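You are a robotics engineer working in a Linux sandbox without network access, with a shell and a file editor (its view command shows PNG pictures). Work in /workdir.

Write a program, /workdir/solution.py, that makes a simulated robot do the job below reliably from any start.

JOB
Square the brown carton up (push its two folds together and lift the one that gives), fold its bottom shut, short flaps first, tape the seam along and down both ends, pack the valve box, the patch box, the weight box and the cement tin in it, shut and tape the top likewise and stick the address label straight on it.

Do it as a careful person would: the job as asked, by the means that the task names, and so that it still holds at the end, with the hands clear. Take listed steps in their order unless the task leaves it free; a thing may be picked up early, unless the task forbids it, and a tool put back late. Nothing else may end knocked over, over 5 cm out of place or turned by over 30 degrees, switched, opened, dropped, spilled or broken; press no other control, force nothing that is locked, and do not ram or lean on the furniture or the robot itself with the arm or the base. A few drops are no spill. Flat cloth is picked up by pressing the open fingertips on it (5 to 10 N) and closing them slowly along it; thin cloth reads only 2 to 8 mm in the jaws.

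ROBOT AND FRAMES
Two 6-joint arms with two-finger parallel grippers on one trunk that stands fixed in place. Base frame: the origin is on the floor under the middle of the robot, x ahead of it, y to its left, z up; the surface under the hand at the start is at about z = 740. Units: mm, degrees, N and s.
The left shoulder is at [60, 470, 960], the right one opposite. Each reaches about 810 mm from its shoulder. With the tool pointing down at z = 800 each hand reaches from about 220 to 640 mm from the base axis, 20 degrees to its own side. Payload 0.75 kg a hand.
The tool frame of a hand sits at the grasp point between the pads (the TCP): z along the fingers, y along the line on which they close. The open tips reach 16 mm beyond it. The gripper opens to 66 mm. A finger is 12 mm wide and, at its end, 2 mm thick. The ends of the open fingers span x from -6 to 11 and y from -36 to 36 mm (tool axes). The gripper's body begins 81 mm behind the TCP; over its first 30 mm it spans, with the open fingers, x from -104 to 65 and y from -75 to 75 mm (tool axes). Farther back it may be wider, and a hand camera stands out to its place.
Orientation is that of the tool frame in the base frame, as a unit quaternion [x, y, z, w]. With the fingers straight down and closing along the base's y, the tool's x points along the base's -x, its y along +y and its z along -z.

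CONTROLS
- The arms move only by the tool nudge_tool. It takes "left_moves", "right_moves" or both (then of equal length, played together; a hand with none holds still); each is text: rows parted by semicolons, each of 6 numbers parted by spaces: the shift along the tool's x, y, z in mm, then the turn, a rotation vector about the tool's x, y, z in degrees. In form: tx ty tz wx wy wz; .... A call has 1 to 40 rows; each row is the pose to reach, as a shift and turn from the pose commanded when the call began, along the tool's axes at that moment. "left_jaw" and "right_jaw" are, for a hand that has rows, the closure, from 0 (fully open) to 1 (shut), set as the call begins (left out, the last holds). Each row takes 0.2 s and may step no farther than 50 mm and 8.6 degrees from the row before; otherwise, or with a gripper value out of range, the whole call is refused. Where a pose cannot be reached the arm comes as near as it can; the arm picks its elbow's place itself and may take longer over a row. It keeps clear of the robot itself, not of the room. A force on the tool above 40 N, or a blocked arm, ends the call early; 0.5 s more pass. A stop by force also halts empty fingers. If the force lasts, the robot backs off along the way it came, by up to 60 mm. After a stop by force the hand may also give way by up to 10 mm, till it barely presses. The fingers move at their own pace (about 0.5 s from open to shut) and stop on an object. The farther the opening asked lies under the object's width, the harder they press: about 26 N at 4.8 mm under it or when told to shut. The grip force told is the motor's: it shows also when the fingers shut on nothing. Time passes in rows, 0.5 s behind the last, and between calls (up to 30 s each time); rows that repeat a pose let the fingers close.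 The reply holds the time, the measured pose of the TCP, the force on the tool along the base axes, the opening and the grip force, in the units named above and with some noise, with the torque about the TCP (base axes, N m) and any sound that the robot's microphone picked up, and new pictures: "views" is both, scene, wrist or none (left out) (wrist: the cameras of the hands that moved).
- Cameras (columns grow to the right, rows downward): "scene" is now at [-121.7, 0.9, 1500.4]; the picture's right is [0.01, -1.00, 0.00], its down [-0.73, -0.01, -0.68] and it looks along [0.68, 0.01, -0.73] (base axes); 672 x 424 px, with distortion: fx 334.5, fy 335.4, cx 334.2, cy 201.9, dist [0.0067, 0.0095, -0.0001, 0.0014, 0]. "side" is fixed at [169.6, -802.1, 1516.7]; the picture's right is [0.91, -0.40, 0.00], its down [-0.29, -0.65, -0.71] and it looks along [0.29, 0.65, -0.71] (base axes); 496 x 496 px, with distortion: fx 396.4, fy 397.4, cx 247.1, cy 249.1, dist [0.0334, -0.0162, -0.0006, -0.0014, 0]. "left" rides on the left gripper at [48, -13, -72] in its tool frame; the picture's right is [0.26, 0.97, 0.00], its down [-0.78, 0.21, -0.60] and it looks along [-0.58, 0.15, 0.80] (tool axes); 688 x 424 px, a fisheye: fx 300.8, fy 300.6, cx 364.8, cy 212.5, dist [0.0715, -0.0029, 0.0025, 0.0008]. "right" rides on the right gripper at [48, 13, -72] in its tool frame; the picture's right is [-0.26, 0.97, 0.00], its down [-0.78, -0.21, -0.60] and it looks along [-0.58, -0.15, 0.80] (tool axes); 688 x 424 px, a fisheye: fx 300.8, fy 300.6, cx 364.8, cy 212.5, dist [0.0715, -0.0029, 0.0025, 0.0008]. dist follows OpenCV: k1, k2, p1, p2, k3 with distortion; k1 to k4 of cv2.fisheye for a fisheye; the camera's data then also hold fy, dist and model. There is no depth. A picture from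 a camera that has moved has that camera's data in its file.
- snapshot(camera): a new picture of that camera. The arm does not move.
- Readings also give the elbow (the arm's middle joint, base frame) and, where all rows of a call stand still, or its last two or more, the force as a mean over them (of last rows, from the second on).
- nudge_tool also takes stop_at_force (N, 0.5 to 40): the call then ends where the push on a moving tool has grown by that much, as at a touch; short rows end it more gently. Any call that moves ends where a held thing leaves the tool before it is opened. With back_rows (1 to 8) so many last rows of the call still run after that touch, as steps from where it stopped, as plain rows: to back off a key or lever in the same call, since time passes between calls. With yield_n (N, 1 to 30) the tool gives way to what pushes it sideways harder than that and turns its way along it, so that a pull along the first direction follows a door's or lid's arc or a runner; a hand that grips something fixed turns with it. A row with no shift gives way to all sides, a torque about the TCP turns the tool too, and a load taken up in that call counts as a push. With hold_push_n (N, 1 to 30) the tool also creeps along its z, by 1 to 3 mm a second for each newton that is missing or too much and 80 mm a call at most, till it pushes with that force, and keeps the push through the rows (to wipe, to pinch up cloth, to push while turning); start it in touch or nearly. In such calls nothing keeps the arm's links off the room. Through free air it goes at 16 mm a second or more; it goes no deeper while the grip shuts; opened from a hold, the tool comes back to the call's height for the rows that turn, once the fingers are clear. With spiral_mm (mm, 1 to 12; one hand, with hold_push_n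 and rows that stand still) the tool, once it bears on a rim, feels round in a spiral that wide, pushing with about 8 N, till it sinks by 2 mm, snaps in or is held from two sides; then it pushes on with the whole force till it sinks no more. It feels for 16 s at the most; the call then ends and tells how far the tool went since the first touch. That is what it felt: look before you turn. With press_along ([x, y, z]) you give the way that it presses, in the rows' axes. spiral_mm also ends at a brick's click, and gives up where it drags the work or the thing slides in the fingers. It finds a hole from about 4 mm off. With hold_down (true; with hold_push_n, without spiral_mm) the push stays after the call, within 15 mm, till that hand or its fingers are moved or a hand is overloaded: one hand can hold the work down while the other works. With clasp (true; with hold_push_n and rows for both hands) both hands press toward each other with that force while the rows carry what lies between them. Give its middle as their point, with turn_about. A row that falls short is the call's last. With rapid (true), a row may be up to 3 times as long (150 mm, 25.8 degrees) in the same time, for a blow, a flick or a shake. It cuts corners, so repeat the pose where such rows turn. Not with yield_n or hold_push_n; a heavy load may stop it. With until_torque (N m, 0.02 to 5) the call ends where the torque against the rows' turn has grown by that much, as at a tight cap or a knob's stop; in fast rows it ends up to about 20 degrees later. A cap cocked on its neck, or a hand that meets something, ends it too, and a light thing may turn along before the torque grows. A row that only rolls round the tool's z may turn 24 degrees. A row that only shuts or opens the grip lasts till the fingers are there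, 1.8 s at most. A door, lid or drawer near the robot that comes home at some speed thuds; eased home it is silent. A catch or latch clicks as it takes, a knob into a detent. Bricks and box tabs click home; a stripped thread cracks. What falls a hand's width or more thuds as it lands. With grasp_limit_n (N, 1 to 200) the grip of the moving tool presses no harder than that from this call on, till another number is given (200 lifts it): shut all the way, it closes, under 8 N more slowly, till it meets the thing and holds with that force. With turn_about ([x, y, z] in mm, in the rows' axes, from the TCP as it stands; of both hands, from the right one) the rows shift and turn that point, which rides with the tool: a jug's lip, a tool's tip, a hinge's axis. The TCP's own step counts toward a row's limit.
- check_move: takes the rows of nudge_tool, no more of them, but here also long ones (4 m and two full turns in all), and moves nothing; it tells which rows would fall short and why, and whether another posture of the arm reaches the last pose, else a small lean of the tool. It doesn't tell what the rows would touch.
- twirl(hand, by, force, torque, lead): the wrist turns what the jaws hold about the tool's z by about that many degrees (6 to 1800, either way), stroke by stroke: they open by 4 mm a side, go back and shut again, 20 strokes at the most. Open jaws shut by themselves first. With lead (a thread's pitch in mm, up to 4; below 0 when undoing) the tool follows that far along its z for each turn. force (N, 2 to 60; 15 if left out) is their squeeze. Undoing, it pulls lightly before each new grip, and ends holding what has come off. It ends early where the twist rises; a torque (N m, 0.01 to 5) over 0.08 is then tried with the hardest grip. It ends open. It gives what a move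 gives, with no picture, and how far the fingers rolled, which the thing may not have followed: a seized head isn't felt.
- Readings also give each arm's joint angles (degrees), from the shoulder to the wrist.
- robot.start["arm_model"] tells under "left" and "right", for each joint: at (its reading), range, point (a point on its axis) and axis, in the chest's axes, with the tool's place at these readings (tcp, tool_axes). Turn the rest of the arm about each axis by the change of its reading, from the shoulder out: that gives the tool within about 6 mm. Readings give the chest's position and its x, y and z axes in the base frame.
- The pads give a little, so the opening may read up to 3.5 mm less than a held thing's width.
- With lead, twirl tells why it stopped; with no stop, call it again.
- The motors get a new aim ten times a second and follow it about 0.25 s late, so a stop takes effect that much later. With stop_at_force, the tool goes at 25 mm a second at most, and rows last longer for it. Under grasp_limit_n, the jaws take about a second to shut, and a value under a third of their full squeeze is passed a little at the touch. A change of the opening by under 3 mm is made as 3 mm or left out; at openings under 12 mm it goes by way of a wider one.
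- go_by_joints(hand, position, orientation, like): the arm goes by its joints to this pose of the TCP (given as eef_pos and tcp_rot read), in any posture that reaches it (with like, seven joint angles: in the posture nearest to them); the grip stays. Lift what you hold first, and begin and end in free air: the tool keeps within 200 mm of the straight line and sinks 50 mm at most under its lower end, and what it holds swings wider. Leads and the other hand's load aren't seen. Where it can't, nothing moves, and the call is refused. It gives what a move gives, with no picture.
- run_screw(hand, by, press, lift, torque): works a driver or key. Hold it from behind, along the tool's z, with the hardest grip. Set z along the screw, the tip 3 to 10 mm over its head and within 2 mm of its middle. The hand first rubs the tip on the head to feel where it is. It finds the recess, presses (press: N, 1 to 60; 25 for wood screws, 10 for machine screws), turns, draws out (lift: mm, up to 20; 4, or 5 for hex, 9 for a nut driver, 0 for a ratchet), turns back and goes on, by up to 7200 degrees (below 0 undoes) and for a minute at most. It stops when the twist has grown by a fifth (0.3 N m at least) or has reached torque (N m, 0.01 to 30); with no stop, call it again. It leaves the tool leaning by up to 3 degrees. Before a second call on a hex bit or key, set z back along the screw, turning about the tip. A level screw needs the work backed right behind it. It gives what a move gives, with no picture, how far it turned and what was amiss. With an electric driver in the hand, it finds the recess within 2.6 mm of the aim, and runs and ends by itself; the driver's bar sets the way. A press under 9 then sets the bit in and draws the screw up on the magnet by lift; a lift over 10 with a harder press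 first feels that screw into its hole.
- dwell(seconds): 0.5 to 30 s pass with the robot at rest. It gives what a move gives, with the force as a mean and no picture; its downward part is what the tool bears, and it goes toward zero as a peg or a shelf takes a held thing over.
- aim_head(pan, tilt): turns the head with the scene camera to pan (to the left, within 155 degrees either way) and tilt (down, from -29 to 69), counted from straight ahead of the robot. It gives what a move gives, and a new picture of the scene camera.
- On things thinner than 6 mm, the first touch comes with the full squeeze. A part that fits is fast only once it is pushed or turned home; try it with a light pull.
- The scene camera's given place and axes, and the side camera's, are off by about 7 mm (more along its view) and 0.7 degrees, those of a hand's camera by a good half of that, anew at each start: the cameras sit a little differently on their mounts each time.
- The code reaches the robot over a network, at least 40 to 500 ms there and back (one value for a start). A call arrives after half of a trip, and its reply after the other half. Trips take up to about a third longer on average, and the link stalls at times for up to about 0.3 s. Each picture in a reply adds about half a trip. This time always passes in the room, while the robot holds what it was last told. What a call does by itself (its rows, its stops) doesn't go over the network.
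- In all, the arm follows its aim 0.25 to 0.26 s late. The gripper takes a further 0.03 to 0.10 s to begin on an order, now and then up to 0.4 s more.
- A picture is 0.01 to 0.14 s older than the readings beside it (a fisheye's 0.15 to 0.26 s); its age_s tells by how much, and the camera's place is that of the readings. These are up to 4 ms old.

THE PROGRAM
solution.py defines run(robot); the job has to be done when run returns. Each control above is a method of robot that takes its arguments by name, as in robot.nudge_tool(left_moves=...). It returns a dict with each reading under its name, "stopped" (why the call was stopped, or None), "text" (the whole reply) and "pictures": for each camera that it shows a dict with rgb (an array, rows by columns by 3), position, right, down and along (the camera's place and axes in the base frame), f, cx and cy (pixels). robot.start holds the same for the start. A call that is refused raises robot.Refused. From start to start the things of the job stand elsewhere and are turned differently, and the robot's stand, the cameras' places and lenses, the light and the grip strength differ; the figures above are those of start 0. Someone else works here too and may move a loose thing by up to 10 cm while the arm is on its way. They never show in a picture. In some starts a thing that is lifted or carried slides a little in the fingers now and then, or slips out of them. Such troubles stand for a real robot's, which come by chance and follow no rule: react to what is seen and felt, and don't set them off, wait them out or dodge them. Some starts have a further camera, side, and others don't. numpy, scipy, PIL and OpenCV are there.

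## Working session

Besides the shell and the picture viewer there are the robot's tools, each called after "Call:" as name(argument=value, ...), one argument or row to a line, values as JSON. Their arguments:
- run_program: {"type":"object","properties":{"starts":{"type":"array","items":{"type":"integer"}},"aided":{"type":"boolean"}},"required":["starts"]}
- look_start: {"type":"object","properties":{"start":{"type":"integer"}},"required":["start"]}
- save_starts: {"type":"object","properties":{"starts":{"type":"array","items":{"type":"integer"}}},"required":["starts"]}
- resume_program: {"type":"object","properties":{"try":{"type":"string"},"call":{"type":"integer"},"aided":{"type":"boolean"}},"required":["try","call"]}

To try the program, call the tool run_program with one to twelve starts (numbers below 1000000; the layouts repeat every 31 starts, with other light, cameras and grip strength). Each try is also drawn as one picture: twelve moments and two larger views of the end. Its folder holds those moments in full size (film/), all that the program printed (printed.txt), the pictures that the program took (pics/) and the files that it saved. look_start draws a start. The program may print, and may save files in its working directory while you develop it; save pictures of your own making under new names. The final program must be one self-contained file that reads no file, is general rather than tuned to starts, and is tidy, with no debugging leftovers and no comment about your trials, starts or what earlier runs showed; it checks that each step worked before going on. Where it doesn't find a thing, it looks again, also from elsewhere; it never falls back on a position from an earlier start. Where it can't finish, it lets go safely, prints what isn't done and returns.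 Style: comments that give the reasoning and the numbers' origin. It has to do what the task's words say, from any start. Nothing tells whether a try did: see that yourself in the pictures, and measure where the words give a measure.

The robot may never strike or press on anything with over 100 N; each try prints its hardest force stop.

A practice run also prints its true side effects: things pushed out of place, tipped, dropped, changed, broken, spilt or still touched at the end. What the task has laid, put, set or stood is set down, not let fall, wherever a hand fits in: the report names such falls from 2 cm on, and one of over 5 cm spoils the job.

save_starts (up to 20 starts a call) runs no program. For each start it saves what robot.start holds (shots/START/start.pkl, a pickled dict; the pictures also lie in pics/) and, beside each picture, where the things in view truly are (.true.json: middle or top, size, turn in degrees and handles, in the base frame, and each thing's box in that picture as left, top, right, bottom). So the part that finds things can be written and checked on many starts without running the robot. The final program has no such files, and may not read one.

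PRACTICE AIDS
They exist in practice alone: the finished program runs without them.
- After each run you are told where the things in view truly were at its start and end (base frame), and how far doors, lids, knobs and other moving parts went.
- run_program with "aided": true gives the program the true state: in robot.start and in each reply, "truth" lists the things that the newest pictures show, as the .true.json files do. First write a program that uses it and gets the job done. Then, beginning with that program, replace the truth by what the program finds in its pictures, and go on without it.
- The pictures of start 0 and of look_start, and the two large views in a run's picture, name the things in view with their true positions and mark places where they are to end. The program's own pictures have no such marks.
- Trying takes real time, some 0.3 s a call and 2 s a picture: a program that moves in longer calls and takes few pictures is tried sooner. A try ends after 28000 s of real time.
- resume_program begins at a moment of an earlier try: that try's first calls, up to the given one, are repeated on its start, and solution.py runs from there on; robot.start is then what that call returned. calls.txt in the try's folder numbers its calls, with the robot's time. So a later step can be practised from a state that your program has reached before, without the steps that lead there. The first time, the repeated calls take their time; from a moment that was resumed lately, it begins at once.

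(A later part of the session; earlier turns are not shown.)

```bash
cd /workdir && cat src/e_room.py && sed -n 220,293p src/f_moves.py && cat ed.py && cat dryall.sh && cat dry.py
```

```text
# ---------------------------------------------------------------- what is where, and keeping clear of it

# The hand as balls (x, y, z, radius in the tool's frame), from the sizes given and from pictures of it.
# A finger thickens from 2 mm at its end to 42 mm; its balls are (x, how far outside the pad, z, radius).
FINGER = [(x, out, z, r) for out, z, r in ((0, 13, 3), (3.5, 2, 4.5), (6.5, -12, 7)) for x in (-3, 8)] + [(2, 10, -32, 12), (0, 14, -58, 18)]
BODY = [(50, 0, -98, 16), (-45, 0, -112, 22), (-83, 0, -113, 22), (0, 0, -135, 38), (0, 0, -190, 40)]
# The gun with its roll, in its own frame.
GUN_BALLS = np.array([(0, 0, 0, 27), (-40, 22, 0, 30), (-105, 59, 0, 58), (-150, 10, 0, 30), (-230, 33, 0, 22), (-280, 33, 0, 22)], float)


def placed(t, balls):
    return np.column_stack([at(t, balls[:, :3]), balls[:, 3]])


def hand_balls(hand, poses, opening=OPEN):
    own = [(x, s * (opening / 2 + out), z, r) for s in (1, -1) for x, out, z, r in FINGER] + BODY + [(50, 13 * MIRROR[hand], -76, 16)]
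    # The fingers' carriages stand out beyond their rail as they open.
    own += [(x, s * max(41, 27 + opening / 2), -96, 16) for x in (-10, 10) for s in (-1, -0.5, 0, 0.5, 1)]
    return np.vstack([placed(t, np.array(own, float)) for t in poses])


def arm_balls(arm, q):
    elbow, wrist, tool = links(arm.hand, q)
    forearm = [(*(elbow + s * (wrist - elbow)), 42) for s in np.linspace(0, 0.85, 6)] + [(*wrist_motor(arm.hand, q), 32)]
    return np.vstack([forearm, hand_balls(arm.hand, [tool], arm.jaw)] + ([] if arm.load is None else [placed(tool, arm.load)]))


def points_as_balls(points, radius=0.0):
    return np.column_stack([points, np.full(len(points), radius)])


class Solid:
    """An upright box in a frame, from corner low to corner high, with its upright edges rounded by round_by."""

    def __init__(self, frame, low, high, round_by=0.0):
        self.into = inv(frame @ pose(np.add(low, high) / 2))
        self.half = np.subtract(high, low) / 2 - (round_by, round_by, 0)
        self.round_by = round_by

    def clearance(self, balls):
        d = np.abs(at(self.into, balls[:, :3])) - self.half
        flat = np.hypot(*np.maximum(d[:, :2], 0).T) + np.minimum(d[:, :2].max(1), 0) - self.round_by
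        away = np.hypot(np.maximum(flat, 0), np.maximum(d[:, 2], 0)) + np.minimum(np.maximum(flat, d[:, 2]), 0)
        return float(np.min(away - balls[:, 3], initial=999))


def good_solid(good):
    a, b, h = good.size
    return Solid(good.frame, (-a / 2, -b / 2, 0), (a / 2, b / 2, h), a / 2 * good.round)


def carton_solid(top, above):
    return Solid(top, (-95, -130, TABLE - top[2, 3]), (95, 130, above))


def gun_solids(frame):
    return [Solid(frame, (-159, 5, -29), (-51, 113, 29), 54), Solid(frame, (-295, 20, -29), (-160, 46, 18)),
            Solid(frame, (-180, -12, -29), (12, 32, 26))]


def feeder_solids(label):
    """The feeder with the label's free end, and the nook under that end, which only a slanting finger gets into."""
    return {"feeder": [Solid(label, (-34, -60, -75), (86, 60, 2)), Solid(label, (-58, -39, -10), (0, 39, 2))],
            "nook": [Solid(label, (-58, -39, -75), (0, 39, 2))]}


STAND = Solid(np.eye(4), (-400, -900, 0), (STAND_EDGE, 900, STAND_TOP))


class Room:
    """solids holds a list of Solid under each name."""

    def __init__(self):
        self.front = self.left = None
        self.solids = {"stand": [STAND]}

    def clearance(self, balls, skip=(), only=None):
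        names = [name for name in only or self.solids if name in self.solids and name not in skip]
        return min((solid.clearance(balls) for name in names for solid in self.solids[name]), default=999.0)

    def map_bench(self, view, known):
        """Finds the bench's front and left edges, and whatever else stands on it. known: point clouds to leave out."""
        xs, ys = np.arange(190, 670, 5.0), np.arange(-950, 750, 5.0)
        pixels = view.pixel(grid(xs, ys, [TABLE])).reshape(len(xs), len(ys), 2)
        wood = colour_mask(view, "wood").astype(np.uint8)
        for points in known:
            cv2.fillConvexPoly(wood, cv2.convexHull(view.pixel(points).round().astype(np.int32)), 1)
        bare = (view.read(pixels, wood) > 0) & view.holds(pixels)
        bare = cv2.morphologyEx(bare.astype(np.uint8), cv2.MORPH_OPEN, disc(5)) > 0
        # The top's front face is wood too, and seems to add a little.
        self.front = np.median(xs[bare[:, np.abs(ys + 200) < 300].argmax(0)]) + 5
        self.left = np.median(ys[::-1][bare[xs > self.front + 20, ::-1].argmax(1)])
        # The picture board and the stock cartons stand at the bench's back; nothing of the job lies as far.
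        self.solids["back"] = [Solid(np.eye(4), (self.front + 422, -1200, 0), (1200, 900, 1150))]
        taken = ~bare & ((xs > self.front + 20) & (xs < self.front + 380))[:, None] & (ys < self.left - 15) & (ys > self.left - 1280)
        taken = cv2.morphologyEx(cv2.morphologyEx(taken.astype(np.uint8), cv2.MORPH_OPEN, disc(5)), cv2.MORPH_CLOSE, disc(9))
        self.solids["spares"] = []
        for contour in cv2.findContours(taken, cv2.RETR_EXTERNAL, cv2.CHAIN_APPROX_NONE)[0]:
            if cv2.contourArea(contour) > 80:
                points = np.column_stack([xs[contour[:, 0, 1]], ys[contour[:, 0, 0]], np.full(len(contour), TABLE)])
                middle, radius = cv2.minEnclosingCircle(np.float32(points[:, :2]))
                # A patch includes the bench that the thing hides; a spare roll of tape is taken at its real size.
                x, miss = fit_outline(view, view.pixel(points), lambda x: ring(*x, 54, (TABLE, TABLE + 48)), [middle], 99)
                if miss < 9:
                    middle, radius = x, 57
                self.solids["spares"].append(Solid(level(*middle, 0), (-radius, -radius, 0), (radius, radius, 50), radius))


def aside(q, bend):
    """The wrist 1300 mm up and near the shoulder: there the hand clears the open carton however it is turned."""
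    return np.r_[10, -15, 95, q[3], math.copysign(bend, q[4]), q[5]]


def detours(hand, q):
    """Postures to pass through on the way to or from q: lifted, drawn in, and aside with the wrist bent either way."""
    lifted = [ik(hand, shifted(fk(hand, q), (-back, 0, up)), q) for back, up in ((0, 70), (0, 160), (60, 160), (100, 260))]
    drawn_in = [np.r_[q[0], shoulder, 95, aside(q, bend)[3:]] for shoulder in (-15, -35) for bend in (q[4], 90)]
    found = lifted + drawn_in + [q - vec(0, 20, 0, 0, 0, 0), aside(q, q[4]), aside(q, 25)]
    found = [p for p in found if p is not None and p[4] * q[4] > 0 and slack_of_joints(hand, p) > 0 and p[2] >= min(BENT, q[2])]
    return found + [aside(q, 25) * (1, 1, 1, 1, -1, 1)]


class Mover(Bot):
    """The robot in its room: it finds ways that touch nothing."""

    def __init__(self, robot):
        super().__init__(robot)
        self.room = Room()

    def room_for(self, hand, q):
        """How near the arm comes to each thing, the other arm and the bench included."""
        balls = arm_balls(self.arm[hand], q)
        other = self.arm[R if hand == L else L]
        others = arm_balls(other, other.q)
        apart = np.linalg.norm(balls[:, None, :3] - others[:, :3], axis=2) - balls[:, 3:] - others[:, 3]
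        things = [self.room.clearance(balls, only=[name]) for name in self.room.solids]
        return vec(*things, apart.min(), np.min(balls[:, 2] - balls[:, 3]) - TABLE)

    def over_stand(self, hand, tool):
        """Whether the hand clears the stand at that pose, also by the controller's own reckoning and margin."""
        arm = self.arm[hand]
        q = ik(hand, tool, arm.q)
        return q is not None and all(self.room.clearance(hand_balls(hand, [t], arm.width), only=("stand",)) > margin
                                     for t, margin in ((tool, 10), (fk(hand, q - ZERO[hand] - softness(hand, q)[0]), 36)))

    def route(self, hand, start, goal):
        """The shortest chain of postures that leaves 25 mm of room, or else as much as can be had. A thing that is
        close at one of its ends may be nearly as close near that end."""
        stops = [start, goal] + detours(hand, start) + detours(hand, goal)
        far = np.abs(np.array(stops)[:, None] - stops).max(2)
        at_ends = [self.room_for(hand, q) - 3 for q in (start, goal)]

        @functools.cache
        def room(i, j):
            a, b = stops[i], stops[j]
            # The controller picks the way on which the wrist bends over; it is only sure where no other joint moves.
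            if a[4] * b[4] < 0 and np.delete(a - b, 4).any():
                return -999
            leg = np.linspace(a, b, 2 + int(far[i, j] // 4))
            rooms = np.array([self.room_for(hand, q) for q in leg])
            excused = np.minimum(*(at_ends[k] + 0.2 * np.abs(leg - stops[k]).max(1, keepdims=True) for k in (0, 1)))
            return rooms[rooms < excused].min(initial=999)

        for wanted in (25, 12, 5, np.min(at_ends)):
            if wanted < 5: log("tight route", hand, round(wanted))  # dev
            queue, reached = [(0, 0, [0])], set()
            while queue:
                _, length, way = heapq.heappop(queue)
                last = way[-1]
                if last not in reached and (last == 0 or room(way[-2], last) >= wanted):
                    if last == 1:
                        return [stops[k] for k in way]
                    reached.add(last)
                    for k in set(range(len(stops))) - reached:
                        heapq.heappush(queue, (length + far[last, k] + far[k, 1], length + far[last, k] + 10, way + [k]))
        raise Trouble(f"no free way for the {hand} arm")

    def go(self, hand, goal):
        """To the joint angles goal."""
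        arm = self.arm[hand]
        if arm.adrift:
            self.jump(hand, arm.q)
        route = self.route(hand, arm.aimed_joints(), goal)
        poses = []
        for a, b in zip(route, route[1:]):
            if a[4] * b[4] > 0:
                poses += joint_line(hand, a, b)
            else:
                self.send({hand: poses})
                self.jump(hand, b)
                poses = []
        self.send({hand: poses})

    def travel(self, hand, path, bend=None):
        """To the first of the poses, in a posture that carries through all of them."""
        now = self.arm[hand].q
        options = [(slack, q) for slack, q in ways(hand, path, bend) if slack > -2]
        if not options:
            raise Trouble(f"the {hand} arm can't reach {path[0][:3, 3].round()}")
        self.go(hand, max(options, key=lambda o: min(o[0], 10) - 0.01 * np.abs(o[1] - now).sum())[1])

    def clear_off(self, *hands):
        """High up and out of the head camera's view of the bench."""
        for hand in hands:
            self.go(hand, aside(self.arm[hand].aimed_joints(), 45))

    def back_off(self, hand):
        """Out of touch after trouble, as far as the arm reaches. A level hand may be round a flap, and first draws
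        back; any other goes straight up, as it would drag the carton otherwise."""
        arm = self.arm[hand]
        if arm.load is None and arm.jaw == 0:
            self.grip({hand: min(OPEN, arm.width + 20)})
        for way in [-35 * arm.aim[:3, 2]] * bool(arm.aim[2, 2] > -0.5) + [max(0, 1060 - arm.aim[2, 3]) * Z]:
            poses = between(arm.aim, shifted(arm.aim, way), 12)
            while poses and (ease(hand, poses, arm.q[4]) < -1 or ik(hand, poses[-1], arm.q)[2] < min(BENT, arm.q[2])
                             or self.room.clearance(hand_balls(hand, poses[-1:]), only=("stand",)) < 0):
                poses.pop()
            if poses:
                self.send({hand: poses})

    def look_from(self, hand, eyes, spot):
        """The hand's picture of a spot, from the first of the eyes that there are reach and room for, or None."""
        def margin(tool):
            return min(ease(hand, [tool]), self.room.clearance(hand_balls(hand, [tool])) - 10)

        for eye in eyes:
            tool = max((eye_at(hand, eye, spot, (cos(roll), sin(roll), 0)) for roll in range(0, 360, 30)), key=margin)
            if margin(tool) > 5:
                self.travel(hand, [tool])
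                self.grip({hand: OPEN}, 3)
                return self.see(hand)
        return None

    def views(self, hand, spots):
        """The head's picture; then, for as long as more are asked for, the hand's from over each spot (x, y)."""
        self.clear_off(hand)
        yield self.see()
        for spot in (vec(*spot, TABLE) for spot in spots):
            home = unit((SHOULDER[hand] - spot) * (1, 1, 0))
            view = self.look_from(hand, [spot + 340 * Z + off * home for off in (20, 70, 120, 170, 220)], spot)
            if view is not None:
                yield view
        angle, way = 90 * min(1, share / 0.75), max(0, share - 0.4) / 0.6
        turn = rot(Z, yaw + way * (yaw_of(standing) - yaw)) @ rot(Y, angle - 90)
        place = (1 - way) * at(lying, -51 * Z) + way * standing[:3, 3] + 51 * turn[:, 2]
        top = pose((*place[:2], TABLE + (HALF_SHORT + 2) * cos(angle) + ON_FLAPS * sin(angle)), turn)
        path.append(top @ tips((HALF_SHORT, 0, FLAP - 24), lean(max(0, 10 - angle), -X), Y))
    # The way out leans toward the shoulder, as the arm is nearly stretched.
    return [backed(path[0], 55)] + path + [top @ tips((HALF_SHORT, 0, FLAP + 22), lean(14, X), Y)]


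def grasps(good, cramped):
    """(slant, tool pose in the good's frame): across its width, the pads' middle over its middle, the mount up.
    In a cramped place the hand may also stop short of the middle, and come as flat as the bench lets it."""
    height = max(good.size[2] - 24, 11)
    shorts = (0, 7 if good.round else good.size[0] / 2 - 15) if cramped else (0,)
    for yaw, slant, short in itertools.product(range(0, 360, 30 if good.round else 180), (12, 24, 0, 36) + (50,) * cramped, shorts):
        way = vec(cos(yaw), sin(yaw), 0)
        yield slant, tips(height * Z + (11 * sin(slant) - short) * way, lean(slant, way), way)


def taking(tool):
    """Look, approach, grip and lift. From straight behind the grasp the good would be at the picture's edge."""
    return [tool @ pose((22, 0, -105)), backed(tool, 45), tool, shifted(tool, 80 * Z)]


# Each good's place on the carton's floor (across, along) and the hand's slant there. They stand side by side, as
# the short flaps dip into the carton when they are folded. The slants keep the hand's body between the flaps.
SLOTS = {VALVE: (33, -58, 30), PATCH: (-33, 35, 5), WEIGHT: (33, 35, 5), TIN: (-33, -56, 30)}


def packing_path(top, good, grasp):
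    """From over the flaps at the left end, till the good's lowest edge is on the floor, which is two cards thick."""
    across, along, slant = SLOTS[good.name]
    turn = top[:3, :3] @ rot(Y, -math.copysign(19, across)) @ axes(lean(slant, -Y), x=Y)
    corners = at(inv(grasp), good.corners) @ turn.T
    tool = pose((*(at(top, (across, along, 0)) - corners.mean(0))[:2], TABLE + 7 - corners[:, 2].min()), turn)
    over = pose(at(top, (0, 25, tool[2, 3] + 210 - top[2, 3])), top[:3, :3] @ axes(lean(max(slant, 20), -Y), x=Y))
    return [over, shifted(tool, 80 * Z), tool]


def good_balls(good):
    a, b, h = good.size
    if good.round:
        return points_as_balls(ring(0, 0, 15, (10, h - 10), 8), 10)
    return points_as_balls(grid(np.linspace(8 - a / 2, a / 2 - 8, 5), np.linspace(8 - b / 2, b / 2 - 8, 3), (8, h - 8)), 9)


def on_label(slant, twist, across=0.0):
    """The left hand on the label's free end, 15 mm in, with that end bent up by slant. In the label's frame."""
    way = vec(cos(twist), sin(twist), 0)
    return pose((15 - LABEL_HALF[0], across, 0), rot(Y, slant)) @ tips((0, 0, 0), way, np.cross(Z, way))


def peeling(label, slant, twist):
    """Look, approach, pinch and peel."""
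    tool = label @ on_label(slant, twist)
    return [shifted(backed(tool, 50), 60 * Z), backed(tool, 30), tool] + [shifted(tool, label[:3, :3] @ d) for d in ((5, 0, 45), (10, 0, 130))]


def label_place(top):
    """As on the picture board: in the middle of one flap, lengthwise."""
    return top @ level(42, 0, -90, 2)


def sticking(top, twist, across=0.0):
    """The label hangs 12 degrees steeper than the fingers. Its far edge is set down first, and the hand sinks round it.
    With less than 30 degrees of slant the lower finger's root would meet the carton before its tip."""
    tool, free = on_label(30, twist, across), 2 * LABEL_HALF[0] - 15
    path = [label_place(top) @ shifted(tool, free * vec(1.04 - cos(angle), 0, sin(angle))) for angle in (42, 34, 24, 14, 4)]
    return [shifted(path[0], 25 * Z)] + path


def dabbing(top, along, height):
    """The right hand's fingertips on the label."""
    return label_place(top) @ tips((along, 0, height), lean(25, -X), -X)
def sub(f,a,b):
    f='/workdir/src/'+[n for n in __import__('os').listdir('/workdir/src') if n[0]==f][0] if len(f)==1 else f
    s=open(f).read(); assert s.count(a)==1,(f,s.count(a),a); open(f,'w').write(s.replace(a,b))
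def cut(f,a,b,new):
    f='/workdir/src/'+[n for n in __import__('os').listdir('/workdir/src') if n[0]==f][0] if len(f)==1 else f
    s=open(f).read(); assert s.count(a)==1,(f,s.count(a),a); i=s.index(a); j=s.index(b,i+1) if b else len(s); open(f,'w').write(s[:i]+new+s[j:])
#!/bin/bash
cd /workdir
python3 dry.py $1 $(seq 0 15) > /tmp/d1.txt 2>&1 & python3 dry.py $1 $(seq 16 30) > /tmp/d2.txt 2>&1; wait
cat /tmp/d1.txt /tmp/d2.txt | sed "s/(look: [^)]*) //" > /tmp/d.txt
grep -v calls /tmp/d.txt | sed 's/, [0-9]*)/)/g' | sort | uniq -c | sort -rn | cut -c1-200 | head -${2:-20}
grep calls /tmp/d.txt | sed 's/.*worst//; s/ [0-9]*s$//' | sort | uniq -c | sort -k2 | head -8
# whole job, kinematics only, with stubbed eyes: python3 dry.py [faults=N] layouts...
exec(open('t0.py').read())
import traceback,random
class Spy: T={}; n=0
def log(*a):
    if str(a[0])=="tight route": print(*a[:2],[f.name for f in traceback.extract_stack() if f.filename=="src"][1:3])
def carton_words(): return ''
def rep(*a): pass
def kt(*a): pass
real=dict(locate=locate,fit_edges=fit_edges,find_good=find_good,find_gun=find_gun,find_label=find_label,find_fallen_gun=find_fallen_gun,tape_marks=tape_marks)
def caller(*names): return next((f.name for f in traceback.extract_stack()[::-1] if f.name in names),None)
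class Fake(Mover):
    def __init__(s,v,faults):
        s.arm={h:Arm(h) for h in(L,R)}; s.room=Room(); s.v=v; s.heard=[]; s.errors=0; s.n=0; s.faults=faults; s.reply={}; s.worst=(99,)
        for h,a in s.arm.items(): a.q=vec(10,-15,95,0,45,0); a.pose=a.aim=a.told=a.read=fk(h,a.q); a.force=np.zeros(3); a.width=66
    def survey(s): pass
    def see(s,camera='scene'): return s.v
    def jump(s,h,q): a=s.arm[h]; a.q=q; a.pose=a.aim=a.told=fk(h,q)
    def send(s,paths,*x,**k):
        for h,p in paths.items():
            a=s.arm[h]; qs=follow(h,p,a.q)
            if qs:
                m=min(min(slack_of_posture(h,q) for q in qs),s.room.clearance(hand_balls(h,p,a.jaw),only=('stand',))+3)
                s.worst=min(s.worst,(round(m),h,[f.name for f in traceback.extract_stack() if f.filename=='src'][1:3])); a.next=qs[-1]
        Mover.send(s,paths,*x,**k)
    def call(s,control,**k):
        s.n+=1
        for h,a in s.arm.items():
            a.q=getattr(a,'next',a.q) if h+'_moves' in k else a.q; a.pose=a.aim
            if caller('hold_shut','lay_tape','fold_long') and h==L and J.top is not None and -60<at(inv(J.top)@a.aim,TIP*Z)[2]<0 and a.aim[2,2]<-.4:
                a.pose=shifted(a.aim,-at(inv(J.top)@a.aim,TIP*Z)[2]*Z)
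            if h+'_jaw' in k: a.width=a.jaw or {'take':45,'take_gun':22,'fetch_gun':22,'see_held_gun':22}.get(caller('take','take_gun','fetch_gun','see_held_gun'),3)
        if s.n in s.faults:
            for a in s.arm.values():
                if random.random()<.6 and a.load is not None and a.load_width>5: a.load=None; W['fallen']=a.hand==R
            raise Trouble('injected')
Arm.lag=lambda s,way: 0 if caller('tape_along') or (caller('take') or caller('pack','clasp')=='pack') and random.random()<.9 else random.uniform(0,30)
def looks_shut(v,t): return bool(caller('tape_is_whole','stick_label','check_label') or caller('see_roll','turn_over') and not W.get('up') or caller('hold_for_taping') and not caller('fold_long') and random.random()<.5)
def dry(n,nf):
    global J,W
    globals().update(real); W={}
    v=load(f'shots/{n}/pics/000_scene'); J=Job.__new__(Job); M=Mover; globals()['Mover']=lambda r:Fake(v,set(random.sample(range(5,520),nf))); J.__init__(None); globals()['Mover']=M
    old=pickle.load(open(f'/tmp/job{n}.pkl','rb'))
    def look():
        J.flat,J.label,J.gun,J.room.solids,J.room.front,J.room.left=old.flat,old.label,old.gun,old.room.solids,old.room.front,old.room.left
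        for k,f in old.goods.items(): J.note_good(Good(k,SIZES[k],f))
        def loc(view,model,guesses,*a):
            g=np.array(guesses[-2 if len(guesses)==4 and len(guesses[0])==4 else 0],float); sup=.6
            if caller('see_roll') and len(g)==8 and g[4]==0 and W.get('up'): sup=.8
            return g,sup+(.1 if caller('fit_standing') and caller('stands') and W.get('stood') else 0)
        def good(view,name,*a):
            g=J.goods[name]; return [(1,g.moved(at_level(J.top,0)) if W.get(name) else g)]
        def gun(view): return None if W.get('fallen') else J.gun_home if J.gun_home is not None else J.gun
        def fallen(view): W['fallen']=False; return level(400,-650,30,769)@pose(r=rot(X,180))@pose((141.5,-50.5,0))
        globals().update(locate=loc,fit_edges=lambda v,m,x,*a:(np.array((49,-1,-195,-10) if caller('see_held_gun') else (0,0,0,12) if caller('see_held_label') else x,float),.8),find_good=good,find_gun=gun,find_fallen_gun=fallen,
            find_label=lambda v,h,*a:old.label if h==FEEDER_TOP else label_place(J.top),tape_marks=lambda v,t,s:np.ones(len(s)))
    def after(name,f):
        m=getattr(J,name); setattr(J,name,lambda *a,**k:(f(*a,**k) if name=='release' else None,m(*a,**k),f(*a,**k) if name!='release' else None)[1])
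    after('tip_up',lambda:W.update(stood=1)); after('clasp',lambda h,*a:W.update(up=W.get('up') or h is turning)); after('release',lambda:W.update({J.carried[0].name:caller('set_down') is None}))
    if nf==0:
        try: J.look_round()
        except Trouble as e: print('(look:',e,')',end=' ')
    J.look_round=look; t=time.time()
    for w,step in J.steps():
        try: J.attempt(step)
        except Trouble as e: print(n,'FAILED',w,e); J.let_go(); break
    print(n,'calls',J.bot.n,'worst',J.bot.worst,'%.0fs'%(time.time()-t))
nf=next((int(a[7:]) for a in sys.argv[1:] if a.startswith('faults=')),0)
if nf:
    _p=print
    def print(*a,**k):
        if not (a[0]=='again:' and str(a[1])=='injected'): _p(*a,**k)
for n in [int(a) for a in sys.argv[1:] if a.isdigit()]: dry(n,nf)
```

```bash
cd /workdir && cat src/c_robot.py && cat t57.py
```

```text
# ---------------------------------------------------------------- self-calibration
# The wrists' readings are off by degrees and the cameras sit a little askew. Both stay so for the whole job,
# so they are found once: the rays to a feature that two pictures share have to meet.

# Hand poses for it (x, y off the middle, z, lean ahead, lean inward, roll), varied so that every joint turns.
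# The bench lies to the right, so the middle is at y = -60.
SURVEY = ((330, 330, 960, 0.0, 0.0, -60), (450, 340, 930, 0.6, 0.1, 0), (460, 200, 1000, 0.5, 0.9, 60),
          (300, 170, 930, 0.1, 0.7, -50), (380, 150, 1010, 0.0, 0.3, 40), (500, 280, 980, 0.9, 0.4, -40),
          (300, 360, 900, 0.3, 0.7, 70), (400, 260, 900, -0.1, 0.0, 10))
# Most features lie on the picture board. The head's pan and tilt bring it into each part of its picture, which tells
# a shift of the camera from a turn. The last pair is kept for the work.
HEAD_SURVEY = ((26, 30), (-42, 30), (-8, 16), (-8, 52))
# Unknowns, with the spreads that the robot's description gives: joints and camera mount of each arm, head camera.
ARM_SPREAD = [0.7] * 3 + [4.0] * 3 + [4.0] * 3 + [0.3] * 3
SPREAD = np.array(ARM_SPREAD + ARM_SPREAD + [6.0] * 3 + [0.6] * 3)
FIRST = {L: 0, R: 12, "scene": 24}


def survey_pose(hand, k):
    x, y, z, ahead, inward, roll = SURVEY[k]
    m = MIRROR[hand]
    return pose((x, -m * y - 60, z), axes(vec(ahead, m * inward, -1), Y) @ rot(Z, m * roll))


def true_camera(errors, name, given, q):
    e = errors[FIRST[name]:]
    if name == "scene":
        return given @ pose(e[:3], rotv(e[3:6]))
    return fk(name, q + e[:6]) @ inv(fk(name, q)) @ given @ pose(e[6:9], rotv(e[9:12]))


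def shared_features(views):
    """For features seen in two pictures: the pictures' numbers and the rays in the cameras' axes."""
    sift = cv2.SIFT_create(1500, contrastThreshold=0.02)
    found = []
    for view in views:
        points, words = sift.detectAndCompute(cv2.cvtColor(view.rgb, cv2.COLOR_RGB2GRAY), None)
        found.append((view.ray([p.pt for p in points]) @ view.pose[:3, :3], words))
    shared = []
    for i, j in itertools.combinations(range(len(views)), 2):
        pairs = [a for a, b in cv2.BFMatcher().knnMatch(found[i][1], found[j][1], k=2) if a.distance < 0.75 * b.distance]
        a, b = found[i][0][[p.queryIdx for p in pairs]], found[j][0][[p.trainIdx for p in pairs]]
        # A feature that stays put in the picture is on the hand itself.
        keep = (a[:, 2] > 0.3) & (b[:, 2] > 0.3) & (np.linalg.norm(a - b, axis=1) > 0.01)
        a, b = a[keep], b[keep]
        if len(a) >= 15:
            agree = cv2.findEssentialMat(a[:, :2] / a[:, 2:], b[:, :2] / b[:, 2:], np.eye(3), cv2.RANSAC, 0.999, 0.004)[1]
            keep = [] if agree is None else np.flatnonzero(agree.ravel())
            if len(keep) >= 12:
                shared += [(i, j, a[k], b[k]) for k in keep[::1 + len(keep) // 80]]
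    if len(shared) < 500:
        raise Trouble("too few features to calibrate by")
    return [np.array(column) for column in zip(*shared)]


def calibrate(shots):
    """shots: (camera, view as given, joint readings). Returns the errors and the median miss in pixels."""
    first, second, rays_a, rays_b = shared_features([view for _, view, _ in shots])

    def misses(errors):
        c = np.array([true_camera(errors, name, view.pose, q) for name, view, q in shots])
        a = np.einsum("nij,nj->ni", c[first, :3, :3], rays_a)
        b = np.einsum("nij,nj->ni", c[second, :3, :3], rays_b)
        base = c[second, :3, 3] - c[first, :3, 3]
        na, nb = np.cross(base, a), np.cross(base, b)
        return 300 * np.sum(na * b, 1) / np.sqrt(np.sum(na * na + nb * nb, 1))

    errors = np.zeros(len(SPREAD))
    # False matches count for less and less.
    for scale, bound in ((8.0, np.arcsinh), (4.0, np.tanh), (1.0, np.tanh)):
        errors = least_squares(lambda e: np.r_[scale * bound(misses(e) / scale), 0.7 * e / SPREAD], errors, max_nfev=20).x
    return errors, float(np.median(np.abs(misses(errors))))


# ---------------------------------------------------------------- the robot

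OPEN = 66.0
TIP = 16.0      # the fingertips reach this far beyond the TCP
# The hand cameras' nominal places; only used to aim them.
CAMERA = {hand: pose((48, 13 * m, -72), axes((-0.58, -0.15 * m, 0.80), vec(-0.78, -0.21 * m, -0.60))) for hand, m in MIRROR.items()}


def tips(point, along, mount):
    """The tool pose with its fingertips at point, its fingers along a direction and its wide mount toward another."""
    r = axes(along, x=-np.asarray(mount, float))
    return pose(np.asarray(point, float) - TIP * r[:, 2], r)


def eye_at(hand, eye, target, down):
    """The tool pose whose camera is at eye and has target 17 degrees above its axis, well clear of the fingers."""
    return pose(eye, axes(np.subtract(target, eye), np.asarray(down, float)) @ rot(X, -17)) @ inv(CAMERA[hand])


def softness(hand, q):
    """Per joint: how far it sags, and by how much friction holds it back (degrees, fitted to readings of free moves)."""
    elbow, wrist, tool = links(hand, q)
    shoulder, out = SHOULDER[hand], rot(Z, MIRROR[hand] * q[0])[:, 0]
    masses = (elbow + wrist) / 2 + wrist + 110 * tool[:3, 2]
    on_shoulder = ((shoulder + elbow) / 2 + masses - 3 * shoulder) @ out / 1000
    on_elbow = (masses - 2 * elbow) @ out / 1000
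    return vec(0, 1.55 * on_shoulder, 0.7 * on_elbow, 0, 0, 0), vec(0.2, 0.62 + 0.5 * abs(on_shoulder), 0.46, 0.3, 0.3, 0.3)


class Arm:
    """aim is the true pose that is wanted; told is what the controller got, with sag, friction and errors allowed for."""

    def __init__(self, hand):
        self.hand = hand
        self.side, self.bias = np.zeros(6), np.zeros(6)
        self.jaw, self.load, self.load_width, self.adrift = OPEN, None, 0.0, True
        self.q = self.pose = self.read = self.aim = self.told = self.force = self.width = None

    def take(self, reply):
        h = self.hand
        self.read = pose(reply[h + "_eef_pos"], Rotation.from_quat(reply[h + "_tcp_rot"]).as_matrix())
        self.q = np.delete(np.array(reply[h + "_joint angles"], float), 2) + ZERO[h]
        self.pose = fk(h, self.q)
        self.force, self.width = np.array(reply[h + "_ft_force"], float), reply[h + "_grip_width"]

    def carry(self, balls):
        """Notes that the jaws hold something. balls: its shape in the tool's frame."""
        self.load, self.load_width = balls, self.width

    def lag(self, way):
        """By how many mm the hand trails its aim in that direction; the arm gives 0.4 to 2 mm for each newton."""
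        return (self.aim - self.pose)[:3, 3] @ unit(way)

    def halt(self):
        """The controller's aim is now near where the hand has got to; only a joint move makes it known exactly again."""
        self.aim, self.told, self.bias, self.adrift = self.pose.copy(), self.read.copy(), np.zeros(6), True

    def aimed_joints(self):
        q = ik(self.hand, self.aim, self.q)
        return self.q if q is None else q

    def order(self, q, before):
        """The joint readings to ask for, so that the arm gets from before to q."""
        self.side = np.clip(self.side + (q - before) / 0.15, -1, 1)
        self.bias = self.bias * np.exp(-np.abs(q - before).max() / 40)
        sag, friction = softness(self.hand, q)
        return q - ZERO[self.hand] - sag + self.side * friction + self.bias


class Bot:
    def __init__(self, robot):
        self.robot = robot
        self.arm = {hand: Arm(hand) for hand in (L, R)}
        self.errors = np.zeros(len(SPREAD))
        self.casts = {}
        self.reply, self.heard = None, []
        self.take(robot.start)
        for arm in self.arm.values():
            arm.halt()

    def take(self, reply):
        self.reply = reply
        self.heard += re.findall(r"\w+", " ".join(re.findall(r"heard:(.*)", reply.get("text", ""))))
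        for arm in self.arm.values():
            if arm.hand + "_eef_pos" in reply:
                arm.take(reply)
            # After any stop the controller holds both arms where they are.
            if reply.get("stopped"):
                arm.halt()

    def call(self, control, **arguments):
        try:
            self.take(getattr(self.robot, control)(**arguments))
        except self.robot.Refused as refusal:
            raise Trouble(f"{control} was refused: {refusal}") from None
        stopped = str(self.reply.get("stopped") or "")
        for hand, arm in self.arm.items():
            if arm.load is not None and (arm.width < arm.load_width - 12 or f"{hand} hand): the held thing left" in stopped):
                arm.load = None
                raise Trouble(f"the {hand} hand has lost what it held")
        if stopped:
            raise Trouble(f"a move was {stopped}")
        # A row that falls short shifts the controller's aim, and may end the call for both arms.
        # By a few mm, that does no harm till the next joint move.
        for hand, words in re.findall(r"(left|right) hand out of reach(.*)", self.reply.get("text", "")) * (control == "nudge_tool"):
            arm, short = self.arm[hand], max(map(float, re.findall(r"([\d.]+) (?:mm|degrees)", words)), default=99)
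            arm.adrift = True
            if short > 6 or np.any(gap(arm.aim, arm.pose) > vec(25, 8)):
                for moved in (name for name in self.arm if name + "_moves" in arguments):
                    self.arm[moved].halt()
                raise Trouble(f"the {hand} arm fell short")

    def jump(self, hand, q):
        """Goes by the joints: the only way to bend the wrist the other way."""
        arm = self.arm[hand]
        order = arm.order(q, arm.q)
        told = fk(hand, order)
        self.call("go_by_joints", hand=hand, position=told[:3, 3].tolist(), like=np.insert(order, 2, 0).tolist(),
                  orientation=Rotation.from_matrix(told[:3, :3]).as_quat().tolist())
        arm.aim, arm.told, arm.adrift = fk(hand, q), told, False

    def send(self, paths, jaws=None, rest=0, **options):
        """Plays the hands' poses together, one a row, and then rests for some rows. jaws: openings in mm."""
        count = max(map(len, paths.values())) + rest
        paths = {hand: (list(path) + [path[-1]] * count)[:count] for hand, path in paths.items()}
        orders = {}
        for hand, path in paths.items():
            arm = self.arm[hand]
            first = arm.aimed_joints()
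            joints = follow(hand, path, first)
            if joints is None:
                raise Trouble(f"the {hand} arm can't reach {path[-1][:3, 3].round()}")
            orders[hand] = [arm.told] + [fk(hand, arm.order(q, before)) for before, q in zip([first] + joints, joints)]
        for hand, opening in (jaws or {}).items():
            self.arm[hand].jaw = opening
            options[hand + "_jaw"] = float(np.clip(1 - opening / OPEN, 0, 1))
        rows = []
        for k in range(count):
            parts = max(len(between(order[k], order[k + 1], 49, 8.4)) for order in orders.values())
            rows += [(k, {hand: blend(order[k], order[k + 1], (i + 1) / parts) for hand, order in orders.items()}) for i in range(parts)]
        for begin in range(0, len(rows), 40):
            batch = rows[begin:begin + 40]
            for hand in paths:
                arm = self.arm[hand]
                steps = [inv(arm.told) @ row[hand] for _, row in batch]
                options[hand + "_moves"] = ";".join(" ".join(f"{v:.3f}" for v in (*t[:3, 3], *logr(t[:3, :3]))) for t in steps)
                arm.told, arm.aim = batch[-1][1][hand], paths[hand][batch[-1][0]]
            self.call("nudge_tool", **options)

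    def move(self, goals, mm=30, deg=6, **options):
        """Straight lines to a pose, or through a list of them; the hands pass their corners together."""
        goals = {hand: [self.arm[hand].aim] + (goal if isinstance(goal, list) else [goal]) for hand, goal in goals.items()}
        paths = {hand: [] for hand in goals}
        for k in range(1, max(map(len, goals.values()))):
            legs = {hand: (goal[min(k, len(goal)) - 1], goal[min(k, len(goal) - 1)]) for hand, goal in goals.items()}
            count = max(len(between(a, b, mm, deg)) for a, b in legs.values())
            for hand, (a, b) in legs.items():
                paths[hand] += [blend(a, b, (i + 1) / count) for i in range(count)]
        self.send(paths, **options)

    def shift(self, shifts, **options):
        self.move({hand: shifted(self.arm[hand].aim, d) for hand, d in shifts.items()}, **options)

    def settle(self, *hands):
        """Makes up for what friction has left. Only for hands in free air: in touch it would press."""
        for hand in hands:
            arm = self.arm[hand]
            if gap(arm.aim, arm.pose)[0] > 8: log("settle", hand, gap(arm.aim, arm.pose)[0])  # dev
            if gap(arm.aim, arm.pose)[0] > 22:
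                raise Trouble(f"the {hand} hand has met something")
            miss = arm.aimed_joints() - arm.q
            off = np.abs(miss) > 0.12
            arm.bias = arm.bias + miss * (off & (miss * arm.side > 0))
            arm.side = np.where(off, np.sign(miss), arm.side)
        self.send({hand: [self.arm[hand].aim] for hand in hands}, rest=1)

    def press(self, steps, gives, most=12):
        """Moves hands on step by step till each trails by its give, or reads 30 N: at 40 the controller would stop."""
        def bears(hand):
            arm = self.arm[hand]
            return arm.lag(steps[hand]) > (gives[hand] if norm(arm.force) < 30 else 2)

        for _ in range(most):
            steps = {hand: step for hand, step in steps.items() if not bears(hand)}
            if not steps:
                return
            self.shift(steps, mm=3)
        raise Trouble("a hand meets nothing where it should")

    def grip(self, jaws, rows=4, **options):
        self.send({hand: [self.arm[hand].aim] * rows for hand in jaws}, jaws, **options)

    def raw_view(self, camera):
        self.call("snapshot", camera=camera)
        return View(self.reply["pictures"][camera])

    def see(self, camera="scene"):
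        view = self.raw_view(camera)
        view.pose = true_camera(self.errors, camera, view.pose, self.arm[camera].q - ZERO[camera] if camera in self.arm else None)
        view.tone = view.tone - self.casts[camera]
        return view

    def survey(self):
        for hand, arm in self.arm.items():
            self.jump(hand, arm.q)
        shots = []
        for k in range(len(SURVEY)):
            self.send({hand: joint_line(hand, arm.aimed_joints(), ik(hand, survey_pose(hand, k), arm.q))
                       for hand, arm in self.arm.items()}, rest=2)
            shots += [(hand, self.raw_view(hand), arm.q) for hand, arm in self.arm.items()]
            for pan, tilt in HEAD_SURVEY * (k == 1):
                self.call("aim_head", pan=pan, tilt=tilt)
                shots.append(("scene", self.raw_view("scene"), None))
        pickle.dump([(n, {k: x for k, x in vars(v).items() if k != "tone"}, q) for n, v, q in shots], open("shots.pkl", "wb"))  # dev
        self.errors, miss = calibrate(shots)
        if miss > 1.0:
            raise Trouble("the cameras' pictures don't agree")
        for hand, arm in self.arm.items():
            zero, aimed = self.errors[FIRST[hand]:][:6], arm.aimed_joints()
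            ZERO[hand], arm.q, arm.aim = zero, arm.q + zero, fk(hand, aimed + zero)
            arm.pose = fk(hand, arm.q)
        for name, view, q in shots:
            view.pose = true_camera(self.errors, name, view.pose, q)
        self.casts = {camera: colour_cast([view for name, view, _ in shots if name == camera]) for camera in FIRST}


def joint_line(hand, a, b):
    """The tool's poses while the joints go evenly from a to b, a row apart."""
    fine = [fk(hand, a + (b - a) * k / 12) for k in range(13)]
    count = max(1, math.ceil(12 * max(max(d / 42, r / 7.5) for d, r in map(gap, fine, fine[1:]))), math.ceil(np.abs(b - a).max() / 12))
    return [fk(hand, a + (b - a) * (k + 1) / count) for k in range(count)]
exec(open('t21.py').read())
import random
# share of randomly displaced goods that can't be taken
def mk(n):
    old=pickle.load(open(f'/tmp/job{n}.pkl','rb'))
    J=Job.__new__(Job); J.bot=Mover.__new__(Mover); J.bot.room=Room(); J.goods={}; J.top=None
    J.flat,J.label,J.gun,J.room.solids,J.room.front,J.room.left=old.flat,old.label,old.gun,old.room.solids,old.room.front,old.room.left
    J.room.solids.update(feeder_solids(J.label))
    for k,f in old.goods.items(): J.note_good(Good(k,SIZES[k],f))
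    return J
random.seed(1); tot=none=alone=under=0; bad=[]
for n in range(31):
    if n==8: continue
    J=mk(n); body=Solid(J.label,(-34,-60,-75),(86,60,2))
    for name in SIZES:
        g0=J.goods[name]; k=0
        while k<6:
            d,a=random.uniform(50,90),random.uniform(0,360)
            g=g0.moved(level(*(g0.frame[:2,3]+d*vec(cos(a),sin(a))),yaw_of(g0.frame)+random.uniform(-15,15)))
            b=placed(g.frame,good_balls(g))
            if J.room.clearance(b,skip=(name,"feeder","nook"))<2 or body.clearance(b)<2 or b[:,0].min()<J.room.front+10 or b[:,1].max()>J.room.left-10: continue
            k+=1; tot+=1; J.note_good(g)
            under+=J.room.solids["nook"][0].clearance(np.vstack([b+(0,0,u,0) for u in (0,30,60)]))<3
            if not J.holds(g):
                none+=1
                if not J.holds(g,None,list(SIZES),True):
                    alone+=1; near=min((J.room.clearance(b,only=[o]),o) for o in FIXED); bad.append((n,name[:5],g.frame[:2,3].round().tolist(),round(wrap(yaw_of(g.frame),180)),round(near[0]),near[1]))
            J.note_good(g0)
print(tot,'no grasp',none,'even alone',alone,'under label',under)
import collections; print(collections.Counter((b[1],b[-1]) for b in bad)); print(bad[::max(1,len(bad)//14)])
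```

```bash
cd /workdir && sed -n 1,135p src/d_things.py && grep -n "tin\|again" runs/129_start88/log.txt | cut -c1-220 | head -40
```

```text
# ---------------------------------------------------------------- the things
# Sizes were measured on the things themselves. The carton's walls are 240 x 170 inside and 3.5 thick.

HALF_LONG, HALF_SHORT, FLAP = 122.0, 87.0, 85.0     # to the middle of the card
SHORT_DROP = 4.0                                    # the short flaps are hinged this much nearer the middle
ON_FLAPS, ON_BOTTOM = 187.0, 103.0                  # height of the upper long hinges, upside down and upright
FLAT_LONG, FLAT_HALF = 411.0, 136.0


def outline_of(panel):
    return [(panel[k], panel[(k + 1) % 4]) for k in range(4)]


def flat_model(x):
    """The flat carton. x: the middle of its left fold and its yaw; the carton lies toward that frame's -y."""
    frame = level(*x[:3], TABLE + 9)
    top = np.array([(-FLAT_HALF, 0, -3), (FLAT_HALF, 0, -3), (FLAT_HALF, -FLAT_LONG, 2), (-FLAT_HALF, -FLAT_LONG, 2)])
    slots = [((s * 52, -170, 3), (s * FLAT_HALF, -170, 3)) for s in (1, -1)]
    return at(frame, np.array(outline_of(top) + slots)), at(frame, top[None])


def tube(frame, depth, skew, flaps):
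    """Lines and panels of the opened carton. The frame is in the middle of one opening, with y along the seam and
    z out of the carton. flaps: how far the flaps at +y, -y, +x and -x are folded in; skew: degrees off square."""
    wide = (HALF_SHORT + 1) * vec(cos(skew), sin(skew), 0)
    long = (HALF_LONG + 1) * Y
    lines, panels = [], []
    for out, along, drop, angle in zip((long, -long, wide, -wide), (wide, wide, long, long), (SHORT_DROP, SHORT_DROP, 0, 0), flaps):
        inward = -unit(out - along * (out @ along) / (along @ along))
        hinge, foot, side = out - drop * Z, out - (depth - drop * (depth > 150)) * Z, along - 3 * unit(along)
        tip = hinge + FLAP * (Z * cos(angle) + inward * sin(angle))
        panels += [(foot - along, foot + along, hinge + along, hinge - along), (hinge - side, hinge + side, tip + side, tip - side)]
        lines += [(foot - along, foot + along)] + outline_of(panels[-1])
    lines += [(i * long + j * wide - depth * Z, i * long + j * wide) for i in (1, -1) for j in (1, -1)]
    return at(frame, np.array(lines)), at(frame, np.array(panels))


def standing_model(height):
    """x: place and yaw, skew, and the four upper flaps."""
    return lambda x: tube(level(*x[:3], TABLE + height), height, x[3], x[4:])


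def shut_model(top):
    """x: shift and turn from top, and lift."""
    return lambda x: tube(top @ level(*x), top[2, 3] - TABLE, 0, (90, 90, 90, 90))


def lying_frame(x):
    """The frame of the opening that faces the robot, for a carton on its side. x: place, yaw and skew."""
    return level(*x[:3], TABLE + 2 + HALF_SHORT * cos(x[3])) @ pose(-51 * X, rot(Y, -90))


def half_turned_model(x):
    """The taped carton on its side, its opening away from the robot. x: place and yaw of its walls' middle."""
    return tube(level(*x, TABLE + HALF_SHORT + 2) @ pose(51 * X, rot(Y, 90)), ON_BOTTOM, 0, (0, 0, 0, 0))


def lying_model(x):
    return tube(lying_frame(x), ON_FLAPS, x[3], (0, 0, 0, 0))


# The goods: length, width and height, and the colour that each is known by.
VALVE, PATCH, WEIGHT, TIN = "valve box", "patch box", "weight box", "cement tin"
SIZES = {VALVE: (85, 48, 42), PATCH: (80, 52, 32), WEIGHT: (70, 45, 34), TIN: (50, 50, 52)}
COLOUR = {VALVE: "green", PATCH: "red", WEIGHT: "blue", TIN: "yellow"}
# The tape gun lies on its side. Its frame is on the roller, x toward the nose and y toward the roll.
GUN_MIDDLE = TABLE + 29
GUN_CENTRE = vec(-141, 47, 0)
HANDLE = block((-295, -168), (22, 44), (-17, 17))
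HUB = ring(-105, 59, 37, [25], 20)
# The label lies on the feeder, x toward its heading; the peel bar sticks out beside its free end.
FEEDER_TOP = TABLE + 75
LABEL_HALF = vec(57, 38)
LABEL_SHEET = block((-57, 57), (-38, 38), [0])
LABEL_WHITE = np.vstack([LABEL_SHEET, block((-32, -24), (-50, 50), [0])])


class Good:
    """One of the goods as it lies: its length, width and height, and its frame on the bench, with x along its length."""

    def __init__(self, name, size, frame=None):
        self.name, self.size, self.frame = name, size, frame
        a, b, h = size
        self.round = name == TIN and size == SIZES[TIN]
        if name == TIN:
            self.corners = ring(0, 0, a / 2, (0, h), 20) if self.round else ring(0, h / 2, h / 2, (-a / 2, a / 2), 20)[:, (2, 0, 1)]
        else:
            self.corners = block((-a / 2, a / 2), (-b / 2, b / 2), (0, h))
        # The jaws open no wider than need be: some goods stand only 3 cm from their neighbours.
        self.opening = b + 13.0

    def moved(self, frame):
        return Good(self.name, self.size, frame)


def fit_patches(view, outlines, corners, floor, fits_here, yaws):
    """Fits a shape, whose frame is at the height floor, to each patch. Returns (mean miss, frame), best first."""
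    found = []
    for outline in outlines:
        middle = view.at_height(outline, floor + corners[:, 2].mean()).mean(0)
        if fits_here(middle) and view.holds(outline, 1).all():
            guesses = [(*(middle - rot(Z, yaw) @ corners.mean(0))[:2], yaw) for yaw in yaws]
            x, miss = fit_outline(view, outline, lambda x: at(level(*x, floor), corners), guesses, vec(99, 99, 60))
            found.append((miss, level(*x, floor)))
    return sorted(found, key=lambda f: f[0])


def find_good(view, name, fits_here):
    """(mean miss, good) for each patch of its colour and each face that it may lie on, best first.

    Where some print is missed, a wrong face fits better by up to 1.1 mm in a hand's picture and 2 mm in the head's."""
    a, b, h = SIZES[name]
    scale = view.f[0] / (view.eye[2] - TABLE - h)
    # The tin's white ends reach 50 mm from its yellow side. Lying, they mirror the bench, and 8 mm of it don't show.
    # Where two colours meet, the blur makes up to 60 square mm of a third.
    outlines = [outline for reach in ((32, 60) if name == TIN else (32, 12)) for outline in blobs(view, COLOUR[name], reach * scale, 80 * scale ** 2)]
    sizes = [(a, b, h)] + ([(h - 8, a - 1, b - 1)] if name == TIN else [(a, h, b), (b, h, a)])
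    return sorted(((miss, good.moved(frame)) for good in (Good(name, size) for size in sizes)
                   for miss, frame in fit_patches(view, outlines, good.corners, TABLE, fits_here, (0,) if good.round else (0, 60, 120))),
                  key=lambda f: f[0] + (f[1].size != SIZES[name]) * (1.3 if view.fisheye else 2.2))


def find_gun(view):
    """The gun's frame from its red handle and its red hub, or None."""
    outlines = blobs(view, "red")
    handles, hubs = (fit_patches(view, outlines, shape - shape.mean(0) * (1, 1, 0), GUN_MIDDLE, lambda p: p[1] < -150, yaws)
                     for shape, yaws in ((HANDLE, (-50, 0, 50)), (HUB, (0,))))
    apart = (HUB.mean(0) - HANDLE.mean(0)) * (1, 1, 0)
    pairs = [(a + b + abs(norm(hub[:3, 3] - handle[:3, 3]) - norm(apart)), handle[:3, 3], hub[:3, 3])
             for a, handle in handles for b, hub in hubs if b < 5]
    miss, handle, hub = min(pairs, key=lambda p: p[0], default=(99, None, None))
    if miss > 20:
        return None
8:#46 cement tin (50, 50, 52) [474.9  79.9] -8 ('err', array([-3.1,  6.9]), -56, 0)
18:#67 cement tin (50, 50, 52) [470.1  76. ] -8 ('err', array([-7.9,  3. ]), -56, 0)
19:#70 descent lag 11.8 cement tin
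20:#70 PRINT again: a finger has landed on the cement tin [('make_room', 1904), ('take', 1860)]
21:#70 PRINT Trying again, as a finger has landed on the cement tin.
23:#75 cement tin (50, 50, 52) [514.6 103.7] -8 ('err', array([-10.4,   2.7]), -47, 0)
24:#78 cement tin (44, 49, 49) [515.6 105.2] 7 ('err', array([-9.4,  4.2]), -32, 0)
25:#78 PRINT again: no way to take the cement tin [('make_room', 1904), ('take', 1831)]
26:#78 PRINT Trying again, as no way to take the cement tin.
195:#413 PRINT again: no way to take the cement tin [('pack', 2547), ('take', 1831)]
196:#413 PRINT Trying again, as no way to take the cement tin.
214:#454 PRINT again: a move was stopped in row 4 (right hand): the force on the tool passed its limit at 44 N (the readings are from after the stop); the commanded pose is now the measured one [('pack', 2542), ('slide_t
215:#454 PRINT Trying again, as a move was stopped in row 4 (right hand): the force on the tool passed its limit at 44 N (the readings are from after the stop); the commanded pose is now the measured one.
219:#467 PRINT again: the left arm fell short [('pack', 2542), ('slide_to', 2509), ('clasp', 2466)]
220:#467 PRINT Trying again, as the left arm fell short.
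224:#479 PRINT again: a move was stopped in row 3 (left hand): the force on the tool passed its limit at 40 N (the readings are from after the stop); the commanded pose is now the measured one [('pack', 2542), ('slide_to
225:#479 FAILED 13 pack the cement tin Trouble('a move was stopped in row 3 (left hand): the force on the tool passed its limit at 40 N (the readings are from after the stop); the commanded pose is now the measured one')
```

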